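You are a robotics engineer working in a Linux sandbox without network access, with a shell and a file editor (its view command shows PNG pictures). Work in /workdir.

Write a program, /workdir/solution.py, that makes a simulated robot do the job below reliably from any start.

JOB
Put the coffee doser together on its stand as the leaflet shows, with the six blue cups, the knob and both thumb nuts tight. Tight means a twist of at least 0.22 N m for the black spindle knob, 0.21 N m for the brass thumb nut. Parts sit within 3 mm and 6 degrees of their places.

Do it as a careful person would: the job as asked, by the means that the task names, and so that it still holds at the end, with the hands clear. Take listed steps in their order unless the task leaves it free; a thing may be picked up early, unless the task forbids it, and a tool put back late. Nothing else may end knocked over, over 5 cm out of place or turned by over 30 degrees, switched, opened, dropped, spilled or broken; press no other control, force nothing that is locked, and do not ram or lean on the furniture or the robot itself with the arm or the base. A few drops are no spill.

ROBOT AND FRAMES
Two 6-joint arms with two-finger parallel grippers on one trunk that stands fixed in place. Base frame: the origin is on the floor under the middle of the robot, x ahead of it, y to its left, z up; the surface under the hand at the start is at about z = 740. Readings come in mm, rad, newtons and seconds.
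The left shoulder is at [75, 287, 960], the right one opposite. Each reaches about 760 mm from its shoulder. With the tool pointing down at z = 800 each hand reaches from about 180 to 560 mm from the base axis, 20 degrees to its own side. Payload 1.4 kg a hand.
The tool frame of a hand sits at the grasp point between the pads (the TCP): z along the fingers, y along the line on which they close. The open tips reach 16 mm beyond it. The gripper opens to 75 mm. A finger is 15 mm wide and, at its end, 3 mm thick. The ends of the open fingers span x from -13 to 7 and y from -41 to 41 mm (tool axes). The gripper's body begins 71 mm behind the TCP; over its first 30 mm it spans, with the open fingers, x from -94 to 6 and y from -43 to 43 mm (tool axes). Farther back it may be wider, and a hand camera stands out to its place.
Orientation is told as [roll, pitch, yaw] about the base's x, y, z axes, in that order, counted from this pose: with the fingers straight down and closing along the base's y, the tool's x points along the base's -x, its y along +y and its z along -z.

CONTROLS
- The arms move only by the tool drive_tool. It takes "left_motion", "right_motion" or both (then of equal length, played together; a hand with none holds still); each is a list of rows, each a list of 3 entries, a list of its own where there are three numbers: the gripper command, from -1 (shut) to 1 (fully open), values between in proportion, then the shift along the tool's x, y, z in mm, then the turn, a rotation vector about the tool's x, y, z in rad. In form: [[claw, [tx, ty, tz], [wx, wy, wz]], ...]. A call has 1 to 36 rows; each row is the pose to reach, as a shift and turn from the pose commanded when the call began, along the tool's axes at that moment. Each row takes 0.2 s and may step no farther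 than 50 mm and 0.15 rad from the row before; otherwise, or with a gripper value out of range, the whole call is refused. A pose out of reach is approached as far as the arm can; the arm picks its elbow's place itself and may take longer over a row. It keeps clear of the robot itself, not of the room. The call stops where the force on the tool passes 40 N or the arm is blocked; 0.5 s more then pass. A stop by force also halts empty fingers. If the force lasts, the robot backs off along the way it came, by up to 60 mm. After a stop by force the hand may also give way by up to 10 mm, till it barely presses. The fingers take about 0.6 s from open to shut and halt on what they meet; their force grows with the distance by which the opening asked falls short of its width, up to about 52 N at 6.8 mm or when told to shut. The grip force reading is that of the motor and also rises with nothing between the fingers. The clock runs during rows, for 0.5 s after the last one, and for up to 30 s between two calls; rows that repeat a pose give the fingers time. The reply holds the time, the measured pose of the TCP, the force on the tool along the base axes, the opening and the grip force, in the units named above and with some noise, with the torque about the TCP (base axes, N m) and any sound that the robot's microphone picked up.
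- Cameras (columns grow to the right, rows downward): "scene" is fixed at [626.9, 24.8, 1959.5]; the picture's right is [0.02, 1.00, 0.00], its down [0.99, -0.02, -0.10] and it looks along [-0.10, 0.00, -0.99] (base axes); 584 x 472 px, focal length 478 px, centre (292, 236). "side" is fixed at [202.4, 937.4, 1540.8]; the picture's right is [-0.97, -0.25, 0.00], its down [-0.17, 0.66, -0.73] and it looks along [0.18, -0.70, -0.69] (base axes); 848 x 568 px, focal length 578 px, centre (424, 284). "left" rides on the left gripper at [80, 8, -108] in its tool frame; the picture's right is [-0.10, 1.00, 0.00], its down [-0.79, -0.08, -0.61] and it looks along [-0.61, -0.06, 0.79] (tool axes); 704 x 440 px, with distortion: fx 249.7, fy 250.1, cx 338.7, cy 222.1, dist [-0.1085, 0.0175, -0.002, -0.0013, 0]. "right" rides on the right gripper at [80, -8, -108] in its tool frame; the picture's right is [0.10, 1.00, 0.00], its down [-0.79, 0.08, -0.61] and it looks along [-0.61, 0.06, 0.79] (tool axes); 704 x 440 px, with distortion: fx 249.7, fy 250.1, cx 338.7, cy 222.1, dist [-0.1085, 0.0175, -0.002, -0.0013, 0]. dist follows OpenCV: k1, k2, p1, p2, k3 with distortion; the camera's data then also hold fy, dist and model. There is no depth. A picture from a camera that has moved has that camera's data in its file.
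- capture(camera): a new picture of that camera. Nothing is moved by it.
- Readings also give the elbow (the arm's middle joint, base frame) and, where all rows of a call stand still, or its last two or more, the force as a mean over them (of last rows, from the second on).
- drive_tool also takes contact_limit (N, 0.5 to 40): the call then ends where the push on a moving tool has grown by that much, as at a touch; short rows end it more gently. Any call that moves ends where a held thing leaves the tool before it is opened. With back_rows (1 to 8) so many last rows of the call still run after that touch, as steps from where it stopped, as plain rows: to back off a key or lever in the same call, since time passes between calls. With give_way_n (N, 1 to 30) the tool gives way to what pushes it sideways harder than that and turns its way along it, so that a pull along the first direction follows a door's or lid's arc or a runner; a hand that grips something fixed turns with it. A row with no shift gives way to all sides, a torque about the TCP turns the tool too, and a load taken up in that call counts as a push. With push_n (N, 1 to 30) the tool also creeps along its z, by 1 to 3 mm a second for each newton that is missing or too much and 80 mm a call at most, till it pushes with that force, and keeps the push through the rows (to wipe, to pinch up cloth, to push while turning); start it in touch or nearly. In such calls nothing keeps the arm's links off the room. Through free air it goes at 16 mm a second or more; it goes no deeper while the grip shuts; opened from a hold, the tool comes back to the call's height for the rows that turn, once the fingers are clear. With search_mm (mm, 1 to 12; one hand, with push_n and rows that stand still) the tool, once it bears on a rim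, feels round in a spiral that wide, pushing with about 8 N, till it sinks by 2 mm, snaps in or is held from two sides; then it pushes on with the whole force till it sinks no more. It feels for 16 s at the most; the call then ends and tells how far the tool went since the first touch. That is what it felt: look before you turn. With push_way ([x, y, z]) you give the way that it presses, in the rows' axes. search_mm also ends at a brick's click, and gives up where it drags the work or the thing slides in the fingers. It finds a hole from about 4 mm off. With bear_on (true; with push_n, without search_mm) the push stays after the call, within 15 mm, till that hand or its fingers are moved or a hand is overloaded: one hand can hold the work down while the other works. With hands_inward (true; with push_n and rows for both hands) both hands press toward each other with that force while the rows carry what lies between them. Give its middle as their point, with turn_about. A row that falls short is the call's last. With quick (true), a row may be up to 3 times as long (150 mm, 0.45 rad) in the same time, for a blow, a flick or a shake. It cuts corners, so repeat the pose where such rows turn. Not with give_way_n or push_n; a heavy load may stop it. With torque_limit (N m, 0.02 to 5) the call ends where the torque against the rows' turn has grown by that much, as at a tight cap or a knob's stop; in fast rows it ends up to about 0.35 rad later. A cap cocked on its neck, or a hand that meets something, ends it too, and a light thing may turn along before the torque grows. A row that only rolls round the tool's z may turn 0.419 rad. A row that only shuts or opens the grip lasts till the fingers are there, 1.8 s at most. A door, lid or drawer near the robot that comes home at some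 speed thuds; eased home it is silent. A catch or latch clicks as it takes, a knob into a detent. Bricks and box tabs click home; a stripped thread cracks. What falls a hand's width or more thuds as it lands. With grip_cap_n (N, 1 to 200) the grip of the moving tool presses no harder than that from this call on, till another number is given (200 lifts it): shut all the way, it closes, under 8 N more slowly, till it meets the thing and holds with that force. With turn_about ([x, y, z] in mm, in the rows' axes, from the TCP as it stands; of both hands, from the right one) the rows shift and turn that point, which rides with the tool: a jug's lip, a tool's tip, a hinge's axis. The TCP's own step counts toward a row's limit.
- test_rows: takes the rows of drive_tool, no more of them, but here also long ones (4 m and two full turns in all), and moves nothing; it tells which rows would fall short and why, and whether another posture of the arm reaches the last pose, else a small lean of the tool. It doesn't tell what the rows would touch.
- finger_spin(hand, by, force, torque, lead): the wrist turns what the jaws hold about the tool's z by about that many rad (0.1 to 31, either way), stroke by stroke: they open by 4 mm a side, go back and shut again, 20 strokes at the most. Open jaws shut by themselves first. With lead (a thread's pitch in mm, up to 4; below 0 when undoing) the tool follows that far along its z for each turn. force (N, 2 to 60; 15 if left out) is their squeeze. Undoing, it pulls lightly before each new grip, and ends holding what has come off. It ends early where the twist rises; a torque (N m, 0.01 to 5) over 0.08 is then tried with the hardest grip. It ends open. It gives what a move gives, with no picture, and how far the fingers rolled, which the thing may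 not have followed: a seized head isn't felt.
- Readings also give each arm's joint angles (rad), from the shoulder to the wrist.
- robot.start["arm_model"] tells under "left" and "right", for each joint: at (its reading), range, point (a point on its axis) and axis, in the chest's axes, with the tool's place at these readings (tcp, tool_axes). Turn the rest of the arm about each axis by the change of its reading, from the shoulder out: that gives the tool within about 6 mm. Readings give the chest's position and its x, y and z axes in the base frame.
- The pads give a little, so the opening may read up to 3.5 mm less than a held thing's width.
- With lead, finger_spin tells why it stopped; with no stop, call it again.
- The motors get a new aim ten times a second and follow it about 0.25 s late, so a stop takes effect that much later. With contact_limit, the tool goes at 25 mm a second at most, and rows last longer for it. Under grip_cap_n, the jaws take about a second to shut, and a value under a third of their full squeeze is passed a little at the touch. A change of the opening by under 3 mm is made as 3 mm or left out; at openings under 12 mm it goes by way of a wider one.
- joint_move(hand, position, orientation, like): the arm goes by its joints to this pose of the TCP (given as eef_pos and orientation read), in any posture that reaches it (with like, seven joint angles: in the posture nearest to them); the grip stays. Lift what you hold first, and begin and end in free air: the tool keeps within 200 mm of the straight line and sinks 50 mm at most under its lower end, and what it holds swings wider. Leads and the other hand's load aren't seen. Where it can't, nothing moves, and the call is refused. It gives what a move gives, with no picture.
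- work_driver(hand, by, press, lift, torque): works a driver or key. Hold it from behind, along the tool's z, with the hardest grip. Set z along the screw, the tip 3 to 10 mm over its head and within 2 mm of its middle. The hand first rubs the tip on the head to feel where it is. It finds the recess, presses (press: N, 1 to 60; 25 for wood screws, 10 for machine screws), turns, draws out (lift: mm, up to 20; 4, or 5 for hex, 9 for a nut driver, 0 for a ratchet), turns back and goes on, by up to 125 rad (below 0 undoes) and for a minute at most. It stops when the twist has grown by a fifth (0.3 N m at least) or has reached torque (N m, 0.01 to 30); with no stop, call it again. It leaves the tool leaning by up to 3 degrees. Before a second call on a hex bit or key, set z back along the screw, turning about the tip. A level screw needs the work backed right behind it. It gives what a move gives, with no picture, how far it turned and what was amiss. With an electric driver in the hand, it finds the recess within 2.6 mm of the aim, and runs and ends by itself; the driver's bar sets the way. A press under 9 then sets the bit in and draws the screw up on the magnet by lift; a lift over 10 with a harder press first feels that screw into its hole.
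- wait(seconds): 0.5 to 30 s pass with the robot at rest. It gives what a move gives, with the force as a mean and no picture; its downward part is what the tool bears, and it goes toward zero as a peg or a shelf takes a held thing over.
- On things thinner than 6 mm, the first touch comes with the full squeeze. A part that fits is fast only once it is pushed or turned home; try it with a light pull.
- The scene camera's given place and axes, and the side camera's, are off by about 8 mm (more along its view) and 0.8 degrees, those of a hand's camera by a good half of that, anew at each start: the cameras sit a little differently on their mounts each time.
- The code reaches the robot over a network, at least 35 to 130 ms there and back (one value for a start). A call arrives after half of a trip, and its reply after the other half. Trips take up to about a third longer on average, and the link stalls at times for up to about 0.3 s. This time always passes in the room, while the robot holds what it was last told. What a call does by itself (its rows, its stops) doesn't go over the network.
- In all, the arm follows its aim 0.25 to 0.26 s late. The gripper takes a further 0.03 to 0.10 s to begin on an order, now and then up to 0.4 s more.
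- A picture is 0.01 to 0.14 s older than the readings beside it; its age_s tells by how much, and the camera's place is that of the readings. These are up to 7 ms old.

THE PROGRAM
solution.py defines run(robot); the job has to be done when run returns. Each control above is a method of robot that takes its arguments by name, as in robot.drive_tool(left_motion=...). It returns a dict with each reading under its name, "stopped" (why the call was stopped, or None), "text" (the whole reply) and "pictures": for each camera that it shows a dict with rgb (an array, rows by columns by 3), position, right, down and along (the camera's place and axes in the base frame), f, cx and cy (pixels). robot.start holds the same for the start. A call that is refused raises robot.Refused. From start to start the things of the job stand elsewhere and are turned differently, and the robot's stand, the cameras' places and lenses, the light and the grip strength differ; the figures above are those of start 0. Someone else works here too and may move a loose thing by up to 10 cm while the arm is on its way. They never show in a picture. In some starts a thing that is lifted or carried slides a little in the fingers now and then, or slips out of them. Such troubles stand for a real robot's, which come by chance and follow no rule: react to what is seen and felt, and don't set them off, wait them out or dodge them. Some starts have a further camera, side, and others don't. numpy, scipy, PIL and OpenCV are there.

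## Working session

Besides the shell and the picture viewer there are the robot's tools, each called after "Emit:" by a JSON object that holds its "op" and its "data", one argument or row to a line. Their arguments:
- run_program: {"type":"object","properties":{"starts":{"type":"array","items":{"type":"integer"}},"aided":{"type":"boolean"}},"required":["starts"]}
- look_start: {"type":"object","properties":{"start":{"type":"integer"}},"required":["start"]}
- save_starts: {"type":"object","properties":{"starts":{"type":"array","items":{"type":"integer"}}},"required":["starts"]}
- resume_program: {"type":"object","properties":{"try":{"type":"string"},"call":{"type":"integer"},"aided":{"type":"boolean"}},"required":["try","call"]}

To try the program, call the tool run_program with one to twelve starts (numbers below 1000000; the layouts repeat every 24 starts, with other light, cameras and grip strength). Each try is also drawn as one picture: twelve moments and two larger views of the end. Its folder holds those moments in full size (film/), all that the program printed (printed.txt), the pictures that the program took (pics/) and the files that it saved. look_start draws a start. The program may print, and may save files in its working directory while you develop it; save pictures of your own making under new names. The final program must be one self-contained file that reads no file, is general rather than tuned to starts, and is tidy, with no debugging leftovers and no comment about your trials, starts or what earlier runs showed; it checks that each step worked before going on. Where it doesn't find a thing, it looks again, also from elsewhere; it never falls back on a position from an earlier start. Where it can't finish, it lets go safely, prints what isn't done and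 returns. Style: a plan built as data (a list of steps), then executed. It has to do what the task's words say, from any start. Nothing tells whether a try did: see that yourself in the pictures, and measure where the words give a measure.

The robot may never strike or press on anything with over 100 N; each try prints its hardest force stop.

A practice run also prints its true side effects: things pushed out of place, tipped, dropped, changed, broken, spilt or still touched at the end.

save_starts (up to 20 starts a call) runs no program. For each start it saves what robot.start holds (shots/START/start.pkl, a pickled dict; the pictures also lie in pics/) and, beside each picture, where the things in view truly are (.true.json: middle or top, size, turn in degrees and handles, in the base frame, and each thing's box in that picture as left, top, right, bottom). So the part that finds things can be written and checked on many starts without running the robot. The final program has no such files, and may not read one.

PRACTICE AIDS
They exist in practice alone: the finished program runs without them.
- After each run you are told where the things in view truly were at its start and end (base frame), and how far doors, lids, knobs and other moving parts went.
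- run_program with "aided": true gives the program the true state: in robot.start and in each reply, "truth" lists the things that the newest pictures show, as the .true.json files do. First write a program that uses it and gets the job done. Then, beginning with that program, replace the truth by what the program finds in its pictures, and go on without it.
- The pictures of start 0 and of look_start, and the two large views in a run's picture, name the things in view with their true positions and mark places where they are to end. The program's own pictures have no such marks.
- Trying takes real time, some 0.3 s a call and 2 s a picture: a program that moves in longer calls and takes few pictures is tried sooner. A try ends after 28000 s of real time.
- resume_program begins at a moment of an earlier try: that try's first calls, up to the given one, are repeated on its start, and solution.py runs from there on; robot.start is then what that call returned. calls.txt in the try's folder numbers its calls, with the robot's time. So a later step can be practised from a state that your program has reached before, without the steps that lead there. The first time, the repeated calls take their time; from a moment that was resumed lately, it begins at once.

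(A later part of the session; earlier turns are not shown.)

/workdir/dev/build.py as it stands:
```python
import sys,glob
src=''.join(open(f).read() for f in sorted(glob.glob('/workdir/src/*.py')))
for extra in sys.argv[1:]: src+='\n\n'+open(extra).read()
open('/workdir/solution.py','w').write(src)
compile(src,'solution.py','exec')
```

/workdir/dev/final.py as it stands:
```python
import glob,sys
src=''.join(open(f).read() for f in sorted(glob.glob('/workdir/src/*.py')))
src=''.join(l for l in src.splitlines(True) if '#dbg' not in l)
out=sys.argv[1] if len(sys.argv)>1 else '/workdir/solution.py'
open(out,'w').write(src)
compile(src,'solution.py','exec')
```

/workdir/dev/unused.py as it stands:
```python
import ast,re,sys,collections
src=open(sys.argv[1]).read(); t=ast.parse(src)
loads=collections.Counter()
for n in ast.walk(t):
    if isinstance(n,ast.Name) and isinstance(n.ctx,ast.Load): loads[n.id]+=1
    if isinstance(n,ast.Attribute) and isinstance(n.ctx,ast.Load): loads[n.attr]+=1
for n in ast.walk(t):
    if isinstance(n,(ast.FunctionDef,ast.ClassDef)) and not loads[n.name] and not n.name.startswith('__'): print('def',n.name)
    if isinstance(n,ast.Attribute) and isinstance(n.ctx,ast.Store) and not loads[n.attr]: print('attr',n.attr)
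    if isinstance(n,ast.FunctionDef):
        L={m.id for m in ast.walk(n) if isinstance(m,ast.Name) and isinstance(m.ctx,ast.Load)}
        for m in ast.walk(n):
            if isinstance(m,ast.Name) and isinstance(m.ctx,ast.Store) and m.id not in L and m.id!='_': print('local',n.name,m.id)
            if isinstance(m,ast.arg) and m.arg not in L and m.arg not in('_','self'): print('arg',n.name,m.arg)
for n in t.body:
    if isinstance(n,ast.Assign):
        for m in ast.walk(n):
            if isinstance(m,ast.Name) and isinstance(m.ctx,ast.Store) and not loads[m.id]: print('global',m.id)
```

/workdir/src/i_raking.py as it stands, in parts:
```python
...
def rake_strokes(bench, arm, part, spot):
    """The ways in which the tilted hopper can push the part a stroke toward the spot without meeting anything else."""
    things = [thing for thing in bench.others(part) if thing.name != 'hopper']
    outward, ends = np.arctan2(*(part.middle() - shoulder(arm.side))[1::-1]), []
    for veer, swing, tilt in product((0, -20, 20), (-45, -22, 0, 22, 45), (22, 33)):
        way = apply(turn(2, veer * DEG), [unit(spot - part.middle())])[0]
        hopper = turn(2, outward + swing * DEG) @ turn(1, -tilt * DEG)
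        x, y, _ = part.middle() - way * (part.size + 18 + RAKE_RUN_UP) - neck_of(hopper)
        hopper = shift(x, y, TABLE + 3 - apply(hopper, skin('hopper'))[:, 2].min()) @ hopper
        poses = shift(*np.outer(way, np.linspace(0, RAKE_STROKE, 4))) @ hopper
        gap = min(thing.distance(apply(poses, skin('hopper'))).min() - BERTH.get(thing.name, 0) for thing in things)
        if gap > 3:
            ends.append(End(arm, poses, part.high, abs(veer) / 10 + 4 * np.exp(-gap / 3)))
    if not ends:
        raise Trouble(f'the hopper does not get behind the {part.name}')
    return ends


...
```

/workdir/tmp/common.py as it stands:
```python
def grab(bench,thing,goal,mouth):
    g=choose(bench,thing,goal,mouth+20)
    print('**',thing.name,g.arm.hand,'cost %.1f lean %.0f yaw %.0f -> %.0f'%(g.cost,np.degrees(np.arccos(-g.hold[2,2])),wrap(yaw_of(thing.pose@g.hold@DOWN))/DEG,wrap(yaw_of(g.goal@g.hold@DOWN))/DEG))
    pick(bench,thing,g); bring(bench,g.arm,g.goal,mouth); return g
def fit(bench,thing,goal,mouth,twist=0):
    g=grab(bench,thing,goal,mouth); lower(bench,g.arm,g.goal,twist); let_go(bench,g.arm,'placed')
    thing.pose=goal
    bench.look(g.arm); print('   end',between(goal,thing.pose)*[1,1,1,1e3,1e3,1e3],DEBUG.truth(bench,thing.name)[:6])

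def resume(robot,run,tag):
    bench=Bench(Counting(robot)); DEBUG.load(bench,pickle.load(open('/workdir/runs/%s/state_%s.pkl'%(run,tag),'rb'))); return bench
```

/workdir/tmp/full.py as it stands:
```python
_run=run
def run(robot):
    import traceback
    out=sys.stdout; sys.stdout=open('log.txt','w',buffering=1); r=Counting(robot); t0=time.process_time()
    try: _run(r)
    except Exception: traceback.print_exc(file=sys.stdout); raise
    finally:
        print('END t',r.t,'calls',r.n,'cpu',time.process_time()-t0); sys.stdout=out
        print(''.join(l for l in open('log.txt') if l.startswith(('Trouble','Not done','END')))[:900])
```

Emit:
{"op": "resume_program", "data": {
  "try": "041_start210",
  "call": 39,
  "aided": true
}}

```text
start 210: the program ran to its end; ended at 439 s after 134 calls; force stops 0; side effects: none; picture: runs/045_start210/film.png
truly, at the start (base frame, mm): white wear plate middle [631.0, 321.0, 751.0], turned -72.0 degrees; cup rotor middle [427.0, 256.0, 758.0], turned -83.0 degrees; blue dosing cup middle [420.0, -406.0, 762.0], turned 170.0 degrees; blue dosing cup middle [487.0, -319.0, 762.0], turned -3.0 degrees; blue dosing cup middle [372.0, -21.0, 762.0], turned -111.0 degrees; blue dosing cup middle [570.0, -407.0, 762.0], turned -73.0 degrees; blue dosing cup middle [349.0, -286.0, 762.0], turned -142.0 degrees; blue dosing cup middle [412.0, -118.0, 762.0], turned 15.0 degrees; gold top disc middle [529.0, 462.0, 752.0], turned -99.0 degrees; black spacer middle [403.0, 128.0, 762.0], turned -152.0 degrees; black spacer middle [441.0, 74.0, 762.0], turned -117.0 degrees; hopper bridge middle [588.0, -125.0, 746.0], turned 1.0 degrees; clear hopper middle [628.0, -235.0, 788.0], turned -90.0 degrees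; hopper lid middle [784.0, -313.0, 755.0], turned -62.0 degrees; black spindle knob middle [702.0, 78.0, 751.0], turned 84.0 degrees; brass thumb nut middle [310.0, -21.0, 747.0], turned 166.0 degrees
truly, at the end (base frame, mm): white wear plate middle [631.0, 321.0, 751.0], turned -72.0 degrees; cup rotor middle [427.0, 256.0, 758.0], turned -83.0 degrees; blue dosing cup middle [420.0, -406.0, 762.0], turned 170.0 degrees; blue dosing cup middle [487.0, -319.0, 762.0], turned -3.0 degrees; blue dosing cup middle [372.0, -21.0, 762.0], turned -111.0 degrees; blue dosing cup middle [570.0, -407.0, 762.0], turned -73.0 degrees; blue dosing cup middle [349.0, -286.0, 762.0], turned -142.0 degrees; blue dosing cup middle [412.0, -118.0, 762.0], turned 15.0 degrees; gold top disc middle [529.0, 462.0, 752.0], turned -99.0 degrees; black spacer middle [403.0, 128.0, 762.0], turned -152.0 degrees; black spacer middle [441.0, 74.0, 762.0], turned -117.0 degrees; hopper bridge middle [588.0, -125.0, 746.0], turned 1.0 degrees; clear hopper middle [371.0, 493.0, 782.0], turned 39.0 degrees; hopper lid middle [784.0, -313.0, 755.0], turned -62.0 degrees; black spindle knob middle [710.0, 198.0, 751.0], turned 66.0 degrees; brass thumb nut middle [310.0, -21.0, 747.0], turned 166.0 degrees
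** haven 6.305251636917237 [707.2 204.3 751. ]
** pick hopper [ 637.1 -236.3  746. ] right cost 5.1 lean 30 yaw -10 -> 10 [-10.9 -37.7  83.3] to [ 375. -205.  740.] tilt 0 -> 0 t 0
   settle [ 0.6 -0.4  1.7  3.   2.2 -0.4]
** pick hopper [ 377.3 -203.9  740. ] left cost 2.0 lean 40 yaw -70 -> -7 [-39.    5.   82.4] to [710.9  25.1 748.1] tilt 0 -> 22 t 176
   settle [-0.  -0.9  3.1  5.7  6.7 -3.6]
   settle [ -0.9   0.3  -2.2 -11.3   4.3  -3.3]
   pushed [-0.5  0.2 -4.7 -6.6  3.6 -8.8] [5.1, -3.8, -2.1]
   raked [707.9 121.3 740. ] 2.871367183016668 [707.4 120.9 740. ] [([703.0, 121.0, 751.0], 78.0, 0)]
** pick hopper [377.3 496.4 740. ] left cost 2.3 lean 40 yaw 30 -> 8 [-39.    5.   82.4] to [712.2  68.6 748.1] tilt 0 -> 22 t 270
   settle [ 0.6  0.5  0.1 -2.9 -5.  -5.4]
   settle [  1.   -0.3   1.    5.8 -12.    6.9]
   pushed [-0.6 -1.3 -3.8  0.3  0.2  1. ] [2.8, -1.5, -1.2]
   raked [706.7 162.9 740. ] 2.8216245935318316 [709.6 156.2 740. ] [([706.0, 157.0, 751.0], 70.0, 0)]
** pick hopper [377.5 496.3 740. ] left cost 1.3 lean 35 yaw 40 -> -10 [37.6 11.3 82.9] to [715.9  99.3 750.4] tilt 0 -> 33 t 351
   settle [ -0.3  -0.2  -0.5 -11.9  -5.   -5. ]
   settle [-2.1 -0.3 -2.8 -2.8  5.   3.9]
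   pushed [-0.4 -1.6 -3.4  0.7  2.5  4.3] [-5.6, -0.6, 0.7]
   raked [711.3 198.8 740. ] 2.723086122153462 [713.6 197.  740. ] [([710.0, 198.0, 751.0], 66.0, 0)]
== state s01 call 171 t 431.1
```

```bash
cd /workdir; sed -i 's/TABLE + 3 - apply(hopper/TABLE + 5 - apply(hopper/' src/i_raking.py; python3 dev/build.py dev/debug.py tmp/full.py
```

```text
(no output)
```

Emit:
{"op": "run_program", "data": {
  "starts": [426,450,474,498,403,522],
  "aided": true
}}

```text
start 426: the program ran to its end; ended at 2816 s after 941 calls; force stops 0; side effects: none; picture: runs/046_start426/film.png
truly, at the start (base frame, mm): white wear plate middle [631.0, 321.0, 751.0], turned -72.0 degrees; cup rotor middle [427.0, 256.0, 758.0], turned -83.0 degrees; blue dosing cup middle [420.0, -406.0, 762.0], turned 170.0 degrees; blue dosing cup middle [487.0, -319.0, 762.0], turned -3.0 degrees; blue dosing cup middle [372.0, -21.0, 762.0], turned -111.0 degrees; blue dosing cup middle [570.0, -407.0, 762.0], turned -73.0 degrees; blue dosing cup middle [349.0, -286.0, 762.0], turned -142.0 degrees; blue dosing cup middle [412.0, -118.0, 762.0], turned 15.0 degrees; gold top disc middle [529.0, 462.0, 752.0], turned -99.0 degrees; black spacer middle [403.0, 128.0, 762.0], turned -152.0 degrees; black spacer middle [441.0, 74.0, 762.0], turned -117.0 degrees; hopper bridge middle [588.0, -125.0, 746.0], turned 1.0 degrees; clear hopper middle [628.0, -235.0, 788.0], turned -90.0 degrees; hopper lid middle [784.0, -313.0, 755.0], turned -62.0 degrees; black spindle knob middle [702.0, 78.0, 751.0], turned 84.0 degrees; brass thumb nut middle [310.0, -21.0, 747.0], turned 166.0 degrees
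truly, at the end (base frame, mm): white wear plate middle [568.0, 55.0, 796.0], turned -89.0 degrees; cup rotor middle [568.0, 55.0, 813.0], turned -90.0 degrees; blue dosing cup middle [542.0, 10.0, 817.0], turned -139.0 degrees; blue dosing cup middle [542.0, 101.0, 817.0], turned 15.0 degrees; blue dosing cup middle [620.0, 55.0, 817.0], turned -80.0 degrees; blue dosing cup middle [594.0, 10.0, 817.0], turned -13.0 degrees; blue dosing cup middle [516.0, 55.0, 817.0], turned -131.0 degrees; blue dosing cup middle [594.0, 100.0, 817.0], turned 35.0 degrees; gold top disc middle [568.0, 55.0, 843.0], turned -151.0 degrees; black spacer middle [620.0, -41.0, 821.0], turned -172.0 degrees; black spacer middle [620.0, 152.0, 821.0], turned -107.0 degrees; hopper bridge middle [620.0, 55.0, 849.0], turned 90.0 degrees; clear hopper middle [621.0, 55.0, 883.0], turned -5.0 degrees; hopper lid middle [621.0, 56.0, 934.0], turned -31.0 degrees; black spindle knob middle [568.0, 55.0, 866.0], turned 2.0 degrees; brass thumb nut middle [620.0, 152.0, 862.0], turned 170.0 degrees
Trouble: the nut is not where it was
Trouble: the spacer is not where it was
Trouble: the nut is not where it was
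Trouble: the spacer is not where it was
END t 2815.6 calls 941 cpu 407.495752971

start 450: the program ran to its end; ended at 2786 s after 980 calls; force stops 0; side effects: none; picture: runs/046_start450/film.png
truly, at the start (base frame, mm): white wear plate middle [631.0, 321.0, 751.0], turned -72.0 degrees; cup rotor middle [427.0, 256.0, 758.0], turned -83.0 degrees; blue dosing cup middle [420.0, -406.0, 762.0], turned 170.0 degrees; blue dosing cup middle [487.0, -319.0, 762.0], turned -3.0 degrees; blue dosing cup middle [372.0, -21.0, 762.0], turned -111.0 degrees; blue dosing cup middle [570.0, -407.0, 762.0], turned -73.0 degrees; blue dosing cup middle [349.0, -286.0, 762.0], turned -142.0 degrees; blue dosing cup middle [412.0, -118.0, 762.0], turned 15.0 degrees; gold top disc middle [529.0, 462.0, 752.0], turned -99.0 degrees; black spacer middle [403.0, 128.0, 762.0], turned -152.0 degrees; black spacer middle [441.0, 74.0, 762.0], turned -117.0 degrees; hopper bridge middle [588.0, -125.0, 746.0], turned 1.0 degrees; clear hopper middle [628.0, -235.0, 788.0], turned -90.0 degrees; hopper lid middle [784.0, -313.0, 755.0], turned -62.0 degrees; black spindle knob middle [702.0, 78.0, 751.0], turned 84.0 degrees; brass thumb nut middle [310.0, -21.0, 747.0], turned 166.0 degrees
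truly, at the end (base frame, mm): white wear plate middle [568.0, 56.0, 796.0], turned -90.0 degrees; cup rotor middle [568.0, 55.0, 813.0], turned -90.0 degrees; blue dosing cup middle [542.0, 10.0, 817.0], turned -139.0 degrees; blue dosing cup middle [594.0, 10.0, 817.0], turned 37.0 degrees; blue dosing cup middle [620.0, 55.0, 817.0], turned -81.0 degrees; blue dosing cup middle [542.0, 100.0, 817.0], turned -23.0 degrees; blue dosing cup middle [516.0, 55.0, 817.0], turned -111.0 degrees; blue dosing cup middle [594.0, 100.0, 817.0], turned 36.0 degrees; gold top disc middle [568.0, 55.0, 843.0], turned -151.0 degrees; black spacer middle [620.0, -42.0, 821.0], turned -169.0 degrees; black spacer middle [620.0, 152.0, 821.0], turned -107.0 degrees; hopper bridge middle [620.0, 55.0, 849.0], turned 90.0 degrees; clear hopper middle [621.0, 55.0, 883.0], turned -26.0 degrees; hopper lid middle [621.0, 56.0, 934.0], turned -31.0 degrees; black spindle knob middle [568.0, 55.0, 866.0], turned 2.0 degrees; brass thumb nut middle [620.0, 152.0, 862.0], turned 170.0 degrees
END t 2786.0 calls 980 cpu 292.970618552

start 474: the program ran to its end; ended at 2818 s after 1084 calls; force stops 0; side effects: none; picture: runs/046_start474/film.png
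truly, at the start (base frame, mm): white wear plate middle [631.0, 321.0, 751.0], turned -72.0 degrees; cup rotor middle [427.0, 256.0, 758.0], turned -83.0 degrees; blue dosing cup middle [420.0, -406.0, 762.0], turned 170.0 degrees; blue dosing cup middle [487.0, -319.0, 762.0], turned -3.0 degrees; blue dosing cup middle [372.0, -21.0, 762.0], turned -111.0 degrees; blue dosing cup middle [570.0, -407.0, 762.0], turned -73.0 degrees; blue dosing cup middle [349.0, -286.0, 762.0], turned -142.0 degrees; blue dosing cup middle [412.0, -118.0, 762.0], turned 15.0 degrees; gold top disc middle [529.0, 462.0, 752.0], turned -99.0 degrees; black spacer middle [403.0, 128.0, 762.0], turned -152.0 degrees; black spacer middle [441.0, 74.0, 762.0], turned -117.0 degrees; hopper bridge middle [588.0, -125.0, 746.0], turned 1.0 degrees; clear hopper middle [628.0, -235.0, 788.0], turned -90.0 degrees; hopper lid middle [784.0, -313.0, 755.0], turned -62.0 degrees; black spindle knob middle [702.0, 78.0, 751.0], turned 84.0 degrees; brass thumb nut middle [310.0, -21.0, 747.0], turned 166.0 degrees
truly, at the end (base frame, mm): white wear plate middle [568.0, 55.0, 796.0], turned -89.0 degrees; cup rotor middle [568.0, 55.0, 813.0], turned -90.0 degrees; blue dosing cup middle [542.0, 100.0, 817.0], turned -139.0 degrees; blue dosing cup middle [594.0, 10.0, 817.0], turned 37.0 degrees; blue dosing cup middle [620.0, 55.0, 817.0], turned -81.0 degrees; blue dosing cup middle [542.0, 10.0, 817.0], turned -33.0 degrees; blue dosing cup middle [516.0, 55.0, 817.0], turned -111.0 degrees; blue dosing cup middle [594.0, 100.0, 817.0], turned 35.0 degrees; gold top disc middle [568.0, 55.0, 843.0], turned -151.0 degrees; black spacer middle [620.0, -41.0, 821.0], turned -172.0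 degrees; black spacer middle [620.0, 152.0, 821.0], turned -108.0 degrees; hopper bridge middle [620.0, 55.0, 849.0], turned 90.0 degrees; clear hopper middle [620.0, 55.0, 883.0], turned -42.0 degrees; hopper lid middle [620.0, 56.0, 934.0], turned -31.0 degrees; black spindle knob middle [568.0, 55.0, 866.0], turned 33.0 degrees; brass thumb nut middle [620.0, 152.0, 862.0], turned 174.0 degrees
Trouble: the right arm was stopped: stopped in row 3 (right hand): the held thing left the tool; the commanded pose is now the measured one
Trouble: the right arm was stopped: stopped in row 4 (right hand): the held thing left the tool; the commanded pose is now the measured one
END t 2818.4 calls 1084 cpu 272.94693307

start 498: the program ran to its end; ended at 2888 s after 1118 calls; force stops 0; side effects: none; picture: runs/046_start498/film.png
truly, at the start (base frame, mm): white wear plate middle [631.0, 321.0, 751.0], turned -72.0 degrees; cup rotor middle [427.0, 256.0, 758.0], turned -83.0 degrees; blue dosing cup middle [420.0, -406.0, 762.0], turned 170.0 degrees; blue dosing cup middle [487.0, -319.0, 762.0], turned -3.0 degrees; blue dosing cup middle [372.0, -21.0, 762.0], turned -111.0 degrees; blue dosing cup middle [570.0, -407.0, 762.0], turned -73.0 degrees; blue dosing cup middle [349.0, -286.0, 762.0], turned -142.0 degrees; blue dosing cup middle [412.0, -118.0, 762.0], turned 15.0 degrees; gold top disc middle [529.0, 462.0, 752.0], turned -99.0 degrees; black spacer middle [403.0, 128.0, 762.0], turned -152.0 degrees; black spacer middle [441.0, 74.0, 762.0], turned -117.0 degrees; hopper bridge middle [588.0, -125.0, 746.0], turned 1.0 degrees; clear hopper middle [628.0, -235.0, 788.0], turned -90.0 degrees; hopper lid middle [784.0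, -313.0, 755.0], turned -62.0 degrees; black spindle knob middle [702.0, 78.0, 751.0], turned 84.0 degrees; brass thumb nut middle [310.0, -21.0, 747.0], turned 166.0 degrees
truly, at the end (base frame, mm): white wear plate middle [568.0, 55.0, 796.0], turned -90.0 degrees; cup rotor middle [568.0, 55.0, 813.0], turned -90.0 degrees; blue dosing cup middle [594.0, 10.0, 817.0], turned -126.0 degrees; blue dosing cup middle [542.0, 10.0, 817.0], turned 27.0 degrees; blue dosing cup middle [620.0, 55.0, 817.0], turned -80.0 degrees; blue dosing cup middle [542.0, 100.0, 817.0], turned -33.0 degrees; blue dosing cup middle [516.0, 55.0, 817.0], turned -111.0 degrees; blue dosing cup middle [594.0, 100.0, 817.0], turned 36.0 degrees; gold top disc middle [568.0, 55.0, 843.0], turned -151.0 degrees; black spacer middle [620.0, -41.0, 821.0], turned -170.0 degrees; black spacer middle [620.0, 152.0, 821.0], turned -107.0 degrees; hopper bridge middle [620.0, 55.0, 849.0], turned 90.0 degrees; clear hopper middle [620.0, 55.0, 883.0], turned -29.0 degrees; hopper lid middle [620.0, 55.0, 934.0], turned -28.0 degrees; black spindle knob middle [568.0, 55.0, 866.0], turned 22.0 degrees; brass thumb nut middle [620.0, 152.0, 862.0], turned 173.0 degrees
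Trouble: the plate is not where it was
END t 2888.4 calls 1118 cpu 285.13285797

start 403: the program ran to its end; ended at 1976 s after 668 calls; force stops 0; side effects: none; picture: runs/046_start403/film.png
truly, at the start (base frame, mm): white wear plate middle [463.0, 387.0, 751.0], turned -75.0 degrees; cup rotor middle [281.0, 308.0, 758.0], turned -89.0 degrees; blue dosing cup middle [387.0, -208.0, 762.0], turned 8.0 degrees; blue dosing cup middle [249.0, -127.0, 762.0], turned -100.0 degrees; blue dosing cup middle [225.0, 71.0, 762.0], turned -163.0 degrees; blue dosing cup middle [226.0, -283.0, 762.0], turned 1.0 degrees; blue dosing cup middle [559.0, -100.0, 762.0], turned 179.0 degrees; blue dosing cup middle [496.0, -298.0, 762.0], turned 171.0 degrees; gold top disc middle [346.0, 494.0, 752.0], turned -85.0 degrees; black spacer middle [277.0, 57.0, 762.0], turned -70.0 degrees; black spacer middle [334.0, -219.0, 762.0], turned -2.0 degrees; hopper bridge middle [402.0, -72.0, 746.0], turned 0.0 degrees; clear hopper middle [528.0, 18.0, 782.0], turned -2.0 degrees; hopper lid middle [318.0, -404.0, 755.0], turned 47.0 degrees; black spindle knob middle [220.0, 155.0, 751.0], turned -122.0 degrees; brass thumb nut middle [200.0, -96.0, 747.0], turned 91.0 degrees
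truly, at the end (base frame, mm): white wear plate middle [418.0, 105.0, 796.0], turned -90.0 degrees; cup rotor middle [418.0, 105.0, 813.0], turned -90.0 degrees; blue dosing cup middle [443.0, 150.0, 817.0], turned 48.0 degrees; blue dosing cup middle [470.0, 105.0, 817.0], turned -49.0 degrees; blue dosing cup middle [366.0, 105.0, 817.0], turned 87.0 degrees; blue dosing cup middle [392.0, 60.0, 817.0], turned 90.0 degrees; blue dosing cup middle [391.0, 150.0, 817.0], turned -171.0 degrees; blue dosing cup middle [444.0, 60.0, 817.0], turned -150.0 degrees; gold top disc middle [418.0, 105.0, 843.0], turned -150.0 degrees; black spacer middle [470.0, 202.0, 821.0], turned -30.0 degrees; black spacer middle [470.0, 8.0, 821.0], turned -11.0 degrees; hopper bridge middle [470.0, 105.0, 849.0], turned -90.0 degrees; clear hopper middle [471.0, 105.0, 883.0], turned 18.0 degrees; hopper lid middle [471.0, 106.0, 934.0], turned 147.0 degrees; black spindle knob middle [418.0, 105.0, 866.0], turned 157.0 degrees; brass thumb nut middle [470.0, 8.0, 862.0], turned 160.0 degrees
Trouble: the cup is not where it was
Trouble: the right arm has no free way
END t 1975.6 calls 668 cpu 325.193875133

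start 522: the program ran to its end; ended at 2595 s after 904 calls; force stops 0; side effects: none; picture: runs/046_start522/film.png
truly, at the start (base frame, mm): white wear plate middle [631.0, 321.0, 751.0], turned -72.0 degrees; cup rotor middle [427.0, 256.0, 758.0], turned -83.0 degrees; blue dosing cup middle [420.0, -406.0, 762.0], turned 170.0 degrees; blue dosing cup middle [487.0, -319.0, 762.0], turned -3.0 degrees; blue dosing cup middle [372.0, -21.0, 762.0], turned -111.0 degrees; blue dosing cup middle [570.0, -407.0, 762.0], turned -73.0 degrees; blue dosing cup middle [349.0, -286.0, 762.0], turned -142.0 degrees; blue dosing cup middle [412.0, -118.0, 762.0], turned 15.0 degrees; gold top disc middle [529.0, 462.0, 752.0], turned -99.0 degrees; black spacer middle [403.0, 128.0, 762.0], turned -152.0 degrees; black spacer middle [441.0, 74.0, 762.0], turned -117.0 degrees; hopper bridge middle [588.0, -125.0, 746.0], turned 1.0 degrees; clear hopper middle [628.0, -235.0, 788.0], turned -90.0 degrees; hopper lid middle [784.0, -313.0, 755.0], turned -62.0 degrees; black spindle knob middle [702.0, 78.0, 751.0], turned 84.0 degrees; brass thumb nut middle [310.0, -21.0, 747.0], turned 166.0 degrees
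truly, at the end (base frame, mm): white wear plate middle [568.0, 55.0, 796.0], turned -89.0 degrees; cup rotor middle [568.0, 55.0, 813.0], turned -89.0 degrees; blue dosing cup middle [594.0, 10.0, 817.0], turned -129.0 degrees; blue dosing cup middle [542.0, 10.0, 817.0], turned 26.0 degrees; blue dosing cup middle [620.0, 56.0, 817.0], turned -81.0 degrees; blue dosing cup middle [542.0, 100.0, 817.0], turned -33.0 degrees; blue dosing cup middle [516.0, 55.0, 817.0], turned -133.0 degrees; blue dosing cup middle [594.0, 100.0, 817.0], turned 35.0 degrees; gold top disc middle [568.0, 55.0, 843.0], turned -151.0 degrees; black spacer middle [620.0, -42.0, 821.0], turned -172.0 degrees; black spacer middle [620.0, 152.0, 821.0], turned -107.0 degrees; hopper bridge middle [620.0, 55.0, 849.0], turned 90.0 degrees; clear hopper middle [620.0, 54.0, 883.0], turned -22.0 degrees; hopper lid middle [621.0, 55.0, 934.0], turned -31.0 degrees; black spindle knob middle [568.0, 55.0, 866.0], turned 3.0 degrees; brass thumb nut middle [620.0, 152.0, 862.0], turned 171.0 degrees
END t 2595.4 calls 904 cpu 273.131916823
```

```bash
cd /workdir; ls; python3 dev/final.py; python3 dev/unused.py solution.py; awk 'length>120' solution.py | head; wc solution.py; grep -n "dbg\|truth\|debug\|pickle\|open(" solution.py | head
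```

```text
dev
pics
runs
shots
solution.py
src
start0
tmp
  2090  13094 101299 solution.py
```

```bash
cd /workdir; sed -n 1,520p solution.py
```

```text
"""Puts the coffee doser together on its stand.

Parts are found by matching edge and colour models to the pictures.  Each arm is calibrated against the stand with
its own camera.  PLAN lists the leaflet's steps; `run` carries them out one by one and checks each of them.
Lengths are in mm and angles in rad.  A pose is a 4 x 4 matrix; a twist is a shift and a rotation vector.
"""
from collections import namedtuple
from functools import lru_cache
from itertools import product

import cv2
import numpy as np
from scipy.spatial import ConvexHull
from scipy.spatial.transform import Rotation

TABLE = 740.0
DEG = np.pi / 180
UP = np.array([0.0, 0.0, 1.0])


# ---------------------------------------------------------------- poses

def norm(v):
    return np.sqrt(np.einsum('...i,...i', v, v))


def unit(v):
    return np.asarray(v, float) / (norm(v)[..., None] + 1e-12)


def wrap(angle, period=2 * np.pi):
    return (angle + period / 2) % period - period / 2


def shift(x=0.0, y=0.0, z=0.0):
    T = np.tile(np.eye(4), np.broadcast(x, y, z).shape + (1, 1))
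    T[..., 0, 3], T[..., 1, 3], T[..., 2, 3] = x, y, z
    return T


def turn(axis, angle):
    """A turn about the x, y or z axis (0, 1 or 2)."""
    T = np.tile(np.eye(4), np.shape(angle) + (1, 1))
    i, j = (axis + 1) % 3, (axis + 2) % 3
    T[..., i, i] = T[..., j, j] = np.cos(angle)
    T[..., j, i] = np.sin(angle)
    T[..., i, j] = -np.sin(angle)
    return T


def upright(x, y, z, yaw=0.0):
    return shift(x, y, z) @ turn(2, yaw)


def frame(position, axes):
    T = shift(*position)
    T[:3, :3] = axes
    return T


def inv(T):
    return np.linalg.inv(T)


def apply(T, points):
    return np.asarray(points, float) @ np.swapaxes(T[..., :3, :3], -1, -2) + T[..., None, :3, 3]


def origin(T):
    return T[..., :3, 3]


def yaw_of(T):
    return np.arctan2(T[..., 1, 0] - T[..., 0, 1], T[..., 0, 0] + T[..., 1, 1])


def tilt_of(T):
    return np.arccos(np.clip(T[..., 2, 2], -1, 1))


def twisted(T, twist):
    """The pose shifted, and turned about its own origin, along the outer axes."""
    twist = np.asarray(twist, float)
    R = Rotation.from_rotvec(twist[..., 3:].reshape(-1, 3)).as_matrix().reshape(twist.shape[:-1] + (3, 3))
    out = np.tile(np.eye(4), np.broadcast_shapes(T.shape[:-2], twist.shape[:-1]) + (1, 1))
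    out[..., :3, :3], out[..., :3, 3] = R @ T[..., :3, :3], origin(T) + twist[..., :3]
    return out


def between(A, B):
    """The twist that takes pose A to pose B."""
    R = B[..., :3, :3] @ np.swapaxes(A[..., :3, :3], -1, -2)
    w = Rotation.from_matrix(R.reshape(-1, 3, 3)).as_rotvec().reshape(R.shape[:-2] + (3,))
    return np.concatenate([origin(B) - origin(A), w], -1)


def spread(*sigmas):
    return np.diag(np.square(np.array(sigmas, float)) + 1e-12)


# ---------------------------------------------------------------- kinematics

SIDE = {'left': 1.0, 'right': -1.0}
DOWN = np.diag([-1.0, 1.0, -1.0, 1.0])
JOINT_LOW = np.array([-2.583, -1.535, 0.30, -1.535, 0.035, -2.059])
JOINT_HIGH = np.array([3.019, 2.059, 3.054, 1.535, 3.106, 2.059])
UPPER_ARM, FOREARM, FOREARM_BEND, WRIST = 264.0, np.hypot(245, 60), np.arctan2(60, 245), 74.0
TOOL = DOWN @ shift(44, 0, 166.3)


def shoulder(side):
    return np.array([60.0, 300.0 * side, 960.0])


def chain(side, q):
    """The tool's pose, and a point on and the direction of each joint's axis."""
    q, quarter = np.moveaxis(np.asarray(q, float), -1, 0), np.pi / 2
    T1 = shift(*shoulder(side)) @ turn(2, -side * q[0])
    T2 = T1 @ shift(x=20) @ turn(1, q[1])
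    T3 = T2 @ shift(z=UPPER_ARM) @ turn(1, q[2] - quarter)
    T4 = T3 @ shift(245, 0, 60) @ turn(1, q[3] - quarter)
    T5 = T4 @ shift(z=-WRIST) @ turn(0, side * (q[4] - quarter))
    T6 = T5 @ turn(2, side * q[5])
    points = np.stack([origin(T) for T in (T1, T2, T3, T4, T5, T6)], -2)
    axes = [-side * T1[..., :3, 2], T2[..., :3, 1], T3[..., :3, 1], T4[..., :3, 1], side * T5[..., :3, 0],
            side * T6[..., :3, 2]]
    return T6 @ TOOL, points, np.stack(axes, -2)


def jacobian(side, q, point):
    _, points, axes = chain(side, q)
    return np.swapaxes(np.concatenate([np.cross(axes, point[..., None, :] - points), axes], -1), -1, -2)


def solve_joints(side, T):
    """Joint angles for a tool pose; where it is too far away, the elbow's angle comes out below its range."""
    T = T @ inv(TOOL)
    x, y, z = np.moveaxis(origin(T) - shoulder(side), -1, 0)
    azimuth = np.arctan2(y, x)
    M = turn(2, -azimuth) @ T
    pitch = np.arctan2(M[..., 0, 2], M[..., 2, 2])
    r, z = np.hypot(x, y) - 20 + WRIST * np.sin(pitch), z + WRIST * np.cos(pitch)
    c = np.clip((r * r + z * z - UPPER_ARM ** 2 - FOREARM ** 2) / (2 * UPPER_ARM * FOREARM), -1, 1)
    q2 = np.arctan2(r, z) - np.arctan2(FOREARM * np.sqrt(1 - c * c), UPPER_ARM + FOREARM * c)
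    q3 = np.arccos(c) + FOREARM_BEND
    q5 = np.pi / 2 - side * np.arcsin(np.clip(M[..., 1, 2], -1, 1))
    q6 = side * np.arctan2(M[..., 1, 0], M[..., 1, 1])
    return np.stack([-side * azimuth, q2, q3, pitch - q2 - q3 + np.pi, q5, q6], -1)


def joint_margin(q):
    return np.minimum(q - JOINT_LOW, JOINT_HIGH - q).min(-1)


def pointing(yaw, lean):
    """The tool's axes when it faces along `yaw` with the fingers leaning outward from straight down."""
    return turn(2, yaw) @ turn(1, -np.asarray(lean, float)) @ DOWN


# ---------------------------------------------------------------- solids

def segment(a, b, step):
    a, b = np.asarray(a, float), np.asarray(b, float)
    n = max(2, int(norm(b - a) / step + 0.37))
    return a + (np.arange(n)[:, None] + 0.5) / n * (b - a), np.tile(unit(b - a), (n, 1))


def ring(radius, n=6, start=0.0):
    a = start + np.arange(n) * 2 * np.pi / n
    return radius * np.c_[np.cos(a), np.sin(a)]


def box(x0, x1, y0, y1):
    return [(x0, y0), (x1, y0), (x1, y1), (x0, y1)]


def rounded(x, y, radius):
    """The outline of a box that reaches so far each way, with round corners."""
    corners = box(radius - x, x - radius, radius - y, y - radius)
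    return [corner + ring(radius, 8)[(2 * k + i) % 8] for k, corner in enumerate(corners) for i in (4, 5, 6)]


def clip_rays(distance, rate, near=0.0, far=1.0):
    """The stretch of each ray that lies behind all of some planes."""
    rate = np.where(np.abs(rate) < 1e-9, 1e-9, rate)
    t = -distance / rate
    return (np.maximum(near, np.where(rate < 0, t, -np.inf).max(1)),
            np.minimum(far, np.where(rate > 0, t, np.inf).min(1)))


class Round:
    """A cylinder or cone along z with through holes.  `show` names the edges that show: bottom, top, sides."""

    def __init__(self, z0, z1, r0, r1=None, at=(0, 0), holes=(), show='bts'):
        self.z0, self.z1, self.r0, self.r1 = z0, z1, r0, r0 if r1 is None else r1
        self.at, self.holes, self.show = np.array(at, float), holes, show
        self.slope = (self.r1 - r0) / (z1 - z0)
        self.reach = norm(self.at) + max(r0, self.r1)

    def radius(self, z):
        return self.r0 + self.slope * (z - self.z0)

    def edges(self, eye, step):
        out = []
        for key, z in (('b', self.z0), ('t', self.z1)):
            if key in self.show:
                u = ring(1, max(12, int(2 * np.pi * self.radius(z) / step + 0.37)))
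                points = np.c_[self.at + self.radius(z) * u, np.full(len(u), z)]
                out.append((points, np.c_[-u[:, 1], u[:, 0], np.zeros(len(u))]))
        d = eye[:2] - self.at
        k = self.radius(eye[2]) / (norm(d) + 1e-9)
        if 's' in self.show and abs(k) < 1:
            for a in np.arctan2(d[1], d[0]) + np.arccos(k) * np.array([1, -1]):
                u = np.array([np.cos(a), np.sin(a)])
                out.append(segment([*(self.at + self.r0 * u), self.z0], [*(self.at + self.r1 * u), self.z1], step))
        return out + [e for hole in self.holes for e in hole.edges(eye, step)]

    def sideways(self, P):
        return norm(P[..., :2] - self.at) - self.radius(np.clip(P[..., 2], self.z0, self.z1))

    def distance(self, P):
        side, high = self.sideways(P), np.maximum(self.z0 - P[..., 2], P[..., 2] - self.z1)
        return np.hypot(np.maximum(side, 0), np.maximum(high, 0)) + np.minimum(np.maximum(side, high), 0)

    def stretch(self, P, D, near, far, skin):
        r, dr = self.radius(P[:, 2]) - skin, self.slope * D[:, 2]
        p, d = P[:, :2] - self.at, D[:, :2]
        a = np.maximum((d * d).sum(1) - dr * dr, 1e-6)
        b, c = (p * d).sum(1) - r * dr, (p * p).sum(1) - r * r
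        root = np.sqrt(np.maximum(b * b - a * c, 0))
        return np.maximum(near, (-b - root) / a), np.minimum(far, (-b + root) / a)

    def blocks(self, P, D, skin=0.3):
        """Which of the rays from P to P + D pass through the solid."""
        near, far = clip_rays(np.c_[self.z0 - P[:, 2], P[:, 2] - self.z1] + skin, np.c_[-D[:, 2], D[:, 2]])
        near, far = self.stretch(P, D, near, far, skin)
        hit = near < far
        i = np.flatnonzero(hit)
        for hole in self.holes if len(i) else ():
            enters, leaves = (hole.sideways(P[i] + t[i, None] * D[i]) < skin for t in (near, far))
            hit[i[enters & leaves]] = False
        return hit


class Prism(Round):
    """A convex outline, counter-clockwise, raised along z.  With 'o' in `show`, only its outermost sides show."""

    def __init__(self, z0, z1, corners, holes=(), show='bts'):
        self.z0, self.z1, self.corners, self.holes, self.show = z0, z1, np.array(corners, float), holes, show
        along = unit(np.roll(self.corners, -1, 0) - self.corners)
        self.normals = np.c_[along[:, 1], -along[:, 0]]
        self.offsets = (self.normals * self.corners).sum(1)
        self.reach = norm(self.corners).max()

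    def edges(self, eye, step):
        out, facing = [], self.normals @ eye[:2] > self.offsets
        for a, b, outermost in zip(self.corners, np.roll(self.corners, -1, 0), facing != np.roll(facing, 1)):
            out += [segment([*a, z], [*b, z], step) for key, z in (('b', self.z0), ('t', self.z1)) if key in self.show]
            if 's' in self.show or ('o' in self.show and outermost):
                out.append(segment([*a, self.z0], [*a, self.z1], step))
        return out + [e for hole in self.holes for e in hole.edges(eye, step)]

    def sideways(self, P):
        return (P[..., :2] @ self.normals.T - self.offsets).max(-1)

    def stretch(self, P, D, near, far, skin):
        return clip_rays(P[:, :2] @ self.normals.T - self.offsets + skin, D[:, :2] @ self.normals.T, near, far)


class Hull:
    """The convex hull of some points."""

    def __init__(self, points):
        hull = ConvexHull(np.array(points, float))
        self.planes, self.facets = hull.equations, hull.points[hull.simplices]

    def blocks(self, P, D, skin=-0.5):
        near, far = clip_rays(P @ self.planes[:, :3].T + self.planes[:, 3] + skin, D @ self.planes[:, :3].T)
        return near < far

    def surface(self, step):
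        points = []
        for a, b, c in self.facets:
            n = int(max(norm(b - a), norm(c - a), norm(c - b)) / step * 1.5) + 1
            points += [a + (i * (b - a) + j * (c - a)) / n for i in range(n + 1) for j in range(n + 1 - i)]
        points = np.vstack([self.facets.reshape(-1, 3), points])
        return points[np.unique(np.round(points / step), axis=0, return_index=True)[1]]


def hidden(solids, P, eye):
    hit = np.zeros(len(P), bool)
    for solid in solids:
        hit |= solid.blocks(P, eye - P)
    return hit


def outline(solids, eye, step):
    """Points on the edges that are seen from `eye`, and the edges' directions there."""
    P, T = (np.vstack(a) for a in zip(*[e for solid in solids for e in solid.edges(eye, step)]))
    seen = ~hidden(solids, P, eye)
    return P[seen], T[seen]


# ---------------------------------------------------------------- the things on the table

# period: the turn after which it looks the same (0 if round).  count: how many there are.
Kind = namedtuple('Kind', 'solids colour period count')
POSTS = [(52.0, 97.0), (52.0, -97.0)]
POCKETS = ring(52.0)
HEXAGON = ring(1.0, start=30 * DEG)

KINDS = {
    'stand': Kind([
        Prism(0, 11.6, box(-94.5, 94.5, -129.6, 129.6)),
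        Prism(11.0, 12.0, box(-91.5, -79.5, -49.8, 49.8), show='t'),
        Round(11.6, 45.0, 75.9, holes=[Round(0, 45.0, 13.6, at=(-52.4, 0), show='t')]),
        Round(45.0, 51.7, 3.8, at=(0, 60.0), show='ts'),
        Round(45.0, 65.3, 9.6, show='ts'),
        Prism(65.3, 111.2, 9.3 * HEXAGON, show='ts'),
        Round(111.2, 129.2, 4.8, show='ts'),
        *[Round(11.6, 57.6, 10.8, at=post) for post in POSTS],
        *[Round(57.6, 128.0, 3.9, at=post, show='ts') for post in POSTS]], 'grey', 2 * np.pi, 1),
    'trunk': Kind([
        Prism(792.0, 895.0, box(-200.0, 164.0, -445.0, 445.0)),
        *[Round(895.0, 1020.0, 60.0, at=at) for at in ((60, 300), (0, 0), (60, -300))]], 'black', 2 * np.pi, 0),
    'leaflet': Kind([Prism(-210.0, 210.0, [(0, 0), (152.0, 0), (151.0, 265.0), (0, 5.0)])], 'white', 2 * np.pi, 1),
    'plate': Kind([
        Round(0, 9.8, 78.0, holes=[Round(0, 9.8, 13.6, at=(-52.4, 0), show='bt'),
                                   Round(0, 9.8, 4.1, at=(0, 60.0), show='t')]),
        Round(9.8, 22.0, 13.0, holes=[Round(0, 22.0, 9.7, show='t')])], 'white', 2 * np.pi, 1),
    'disc': Kind([
        Round(0, 6.7, 74.0, holes=[Round(0, 6.7, 15.2, at=pocket, show='bt') for pocket in POCKETS]),
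        Round(6.7, 24.0, 15.7, holes=[Prism(0, 24.0, 9.7 * HEXAGON, show='t')])], 'gold', np.pi / 3, 1),
    'rotor': Kind([
        Round(0, 7.7, 74.0, holes=[Round(0, 7.7, 15.3, at=pocket, show='bt') for pocket in POCKETS]),
        Round(7.7, 36.0, 18.9, holes=[Prism(0, 36.0, 9.7 * HEXAGON, show='t')])], 'grey', np.pi / 3, 1),
    'bridge': Kind([
        Prism(0, 12.0, rounded(114.0, 23.1, 7.3), show='bto',
              holes=[Round(0, 12.0, 14.9, show='bt'), Round(0, 12.0, 4.4, at=(97.0, 0), show='t'),
                     Round(0, 12.0, 4.4, at=(-97.0, 0), show='t')])], 'grey', np.pi, 1),
    'lid': Kind([
        Round(0, 7.0, 35.0, show='bs'),
        Round(7.0, 10.0, 41.5),
        Round(10.0, 18.3, 6.0, show=''),
        Round(18.3, 31.0, 11.2)], 'black', 0, 1),
    'holder': Kind([
        Prism(0, 3.0, box(-24.0, 24.0, -46.0, 46.0), show='t'),
        Prism(3.0, 19.0, box(-24.5, 24.5, -24.5, 24.5), holes=[Round(0, 19.0, 15.0, show='t')], show='bt')],
        'grey', np.pi, 1),
    'cup': Kind([
        Round(0, 8.0, 14.3, show='bs'),
        Round(8.0, 36.0, 16.4),
        Round(36.0, 44.0, 14.3, holes=[Round(0, 44.0, 11.8, show='t')], show='ts')], 'blue', 0, 6),
    'red cup': Kind([
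        Round(0, 8.0, 14.3, show='bs'),
        Round(8.0, 24.0, 16.4),
        Round(24.0, 32.0, 14.3, holes=[Round(0, 32.0, 11.8, show='t')], show='ts')], 'red', 0, 2),
    'knob': Kind([
        Round(0, 7.7, 11.4, show='bs'),
        Round(7.7, 9.5, 18.7, 20.3, show='b'),
        Round(9.5, 20.0, 20.3, show='s'),
        Round(20.0, 21.9, 20.3, 18.7, show='t')], 'black', 0, 1),
    'nut': Kind([
        Round(0, 5.6, 9.0, show='bs'),
        Round(5.6, 15.0, 13.8, holes=[Round(0, 15.0, 4.1, show='t')])], 'gold', 0, 2),
    'spacer': Kind([Round(0, 45.0, 10.6, holes=[Round(0, 45.0, 4.2, show='t')])], 'black', 0, 2),
    'hopper': Kind([
        Round(0, 13.0, 13.5, show='bs'),
        Round(13.0, 31.0, 18.6, show='bs'),
        Round(31.0, 63.4, 18.6, 40.2, show='s'),
        Round(63.4, 84.0, 40.2)], 'clear', 0, 1),
}
TOPPLED = {'cup': 90 * DEG, 'spacer': 90 * DEG, 'hopper': 67.2 * DEG}      # the tilt of a part that has fallen over


@lru_cache
def skin(name):
    """Points on all the edges of such a thing."""
    return np.vstack([points for solid in KINDS[name].solids for points, _ in solid.edges(UP * 1e4, 6.0)])


def toppled(name):
    """The pose of such a part that lies on its side over the table's origin."""
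    T = turn(1, TOPPLED[name])
    points = apply(T, skin(name))
    return shift(-points[:, 0].mean(), 0, TABLE - points[:, 2].min()) @ T


class Thing:
    """Something on the table.  Its state is fixed, loose, held or placed."""

    def __init__(self, name, pose):
        self.name, self.kind, self.pose = name, KINDS[name], pose
        self.source, self.score = pose, -1.0        # where it was last picked up; how well the scene camera showed it
        self.state = 'fixed' if name in ('stand', 'trunk', 'leaflet', 'holder') else 'loose'
        self.solids = self.kind.solids
        self.low, self.high = min(s.z0 for s in self.solids), max(s.z1 for s in self.solids)
        self.reach, self.waist = max((s.reach, s.z0) for s in self.solids)
        self.size = np.hypot(self.reach, (self.high - self.low) / 2)

    def middle(self):
        return apply(self.pose, [[0, 0, (self.low + self.high) / 2]])[0]

    def turn_like(self, pose):
        """Turns a thing about its own axis, as far as that leaves it looking the same, to match the pose."""
        angle = yaw_of(inv(self.pose) @ pose)
        self.pose = self.pose @ turn(2, angle - wrap(angle, self.kind.period) if self.kind.period else angle)

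    def local(self, points):
        return apply(inv(self.pose), points)

    def distance(self, points):
        P = self.local(points)
        return np.min([solid.distance(P) for solid in self.solids], 0)

    def hides(self, points, eye):
        to_middle = self.middle() - eye
        near = norm(np.cross(unit(points - eye), to_middle)) < self.size
        hit = np.zeros(len(points), bool)
        if near.any() and self.kind.colour != 'clear':
            hit[near] = hidden(self.solids, self.local(points[near]), self.local([eye])[0])
        return hit


# ---------------------------------------------------------------- the gripper, in its tool frame

# A finger's corners as x, distance from its inner face, and z.
TIP, KNEE, HEEL = (6.37, 1.91, 13.02), (7.23, 6.25, -14.65), (7.88, 20.58, -50.61)
PAD_BACK, PAD_FRONT, BLADE = (4.71, 0, 14.89), (-7.86, 0, 14.4), (-44.28, 0, -39.81)
WAIST = [KNEE, (7.2, 0, -14.65), (-27.4, 0, -14.65), (-27.4, 5, -14.65)]
FINGER = [Hull([TIP, PAD_BACK, PAD_FRONT, (-7.9, 2, 13), *WAIST]),
          Hull([*WAIST, HEEL, BLADE, (-44.3, 10, -39.8), *product((7.9, -60), (0, 20.6), [-71])])]
BODY = [Hull(list(product((-94, 8), (-45, 45), (-101, -66)))),
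        Hull([(x - 44, y, z) for x, y in ring(31.5, 12) for z in (-175, -101)])]
CAMERA_CASE = Hull(list(product((-12, 12), (-12, 12), (-26, -1))))
CAMERA = np.array([[-0.0972, -0.7869, -0.6094, 80], [0.9953, -0.0771, -0.0592, 8], [-0.0004, -0.6123, 0.7906, -108],
                   [0, 0, 0, 1]])


def finger_frames(gap):
    return [shift(y=side * gap / 2) @ np.diag([1, side, 1, 1]) for side in (1.0, -1.0)]


def nominal_mount(side):
    T = np.diag([1, side, 1, 1]) @ CAMERA @ np.diag([side, 1, 1, 1])
    return frame(origin(T), Rotation.from_matrix(T[:3, :3]).as_matrix())


# ---------------------------------------------------------------- pictures

def ramp(value, start, end):
    return np.clip((value - start) / (end - start), 0, 1)


def split_gradient(gx, gy, nx, ny):
    """How fast the colour changes across and along a line with this normal."""
    return [np.sqrt((g ** 2).mean(2)) for g in (gx * nx + gy * ny, gy * nx - gx * ny)]


class View:
    """A picture with its lens, its pose and whatever of the robot's hand stands in its way."""

    def __init__(self, picture):
        self.rgb = np.asarray(picture['rgb'], np.float32)
        self.height, self.width = self.rgb.shape[:2]
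        self.focus = np.array([picture['f'], picture.get('fy', picture['f'])], float)
        self.centre = np.array([picture['cx'], picture['cy']], float)
        self.lens = np.array(picture.get('dist', np.zeros(5)), float)
        axes = np.array([picture['right'], picture['down'], picture['along']], float).T
        self.pose = frame(picture['position'], Rotation.from_matrix(axes).as_matrix())
        self.smooth = cv2.GaussianBlur(self.rgb, (0, 0), 0.7)
        self.gx = cv2.Sobel(self.smooth, cv2.CV_32F, 1, 0, scale=1 / 8)
        self.gy = cv2.Sobel(self.smooth, cv2.CV_32F, 0, 1, scale=1 / 8)
        self.noise = max(float(np.median(np.sqrt((self.gx[::3, ::3] ** 2).mean(2)))), 0.25)
        self.mount = self.gap = self.table_colour = self.edge_maps = self.colour_maps = None

    def project(self, P):
        """Pixels of points in the camera's frame."""
        z = np.maximum(P[..., 2], 1e-3)
        x, y = np.clip(P[..., 0] / z, -2.6, 2.6), np.clip(P[..., 1] / z, -2.6, 2.6)
        k1, k2, p1, p2, k3 = self.lens
        r2 = x * x + y * y
        k = 1 + r2 * (k1 + r2 * (k2 + r2 * k3))
        u, v = x * k + 2 * p1 * x * y + p2 * (r2 + 2 * x * x), y * k + p1 * (r2 + 2 * y * y) + 2 * p2 * x * y
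        return np.stack([u, v], -1) * self.focus + self.centre

    def pixels(self, points):
        return self.project(apply(inv(self.pose), points))

    def inside(self, uv, border=4):
        return ((uv > border) & (uv < np.array([self.width, self.height]) - border)).all(-1)

    def normals(self, points, directions):
        t = unit(self.pixels(points + 0.05 * directions) - self.pixels(points))
        return np.stack([-t[..., 1], t[..., 0]], -1)

    def sees(self, points, things=()):
        """Which points lie in the picture and behind neither the hand nor one of the things."""
        seen, eye = self.inside(self.pixels(points)), origin(self.pose)
        if self.mount is not None:
            P, lens = apply(self.mount @ inv(self.pose), points), origin(self.mount)
            seen &= (P[:, 2] - lens[2]) > 0.62 * (lens[0] - P[:, 0])
            for finger in finger_frames(self.gap):
                seen[seen] = ~hidden(FINGER, apply(inv(finger), P[seen]), apply(inv(finger), [lens])[0])
        for thing in things:
            seen[seen] = ~thing.hides(points[seen], eye)
        return seen

    def sight(self, points, things):
        """The pixels of a block of points, and which of them are seen; with `things` None, nothing hides them."""
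        uv = self.pixels(points)
        if things is None:
            return uv, self.inside(uv)
        return uv, self.sees(points.reshape(-1, 3), things).reshape(uv.shape[:-1])

    def sample(self, image, uv):
        uv = np.atleast_3d(uv).astype(np.float32)
        return cv2.remap(image, uv[..., 0], uv[..., 1], cv2.INTER_LINEAR, borderMode=cv2.BORDER_REPLICATE)

    def match(self, uv, normals, blur):
```

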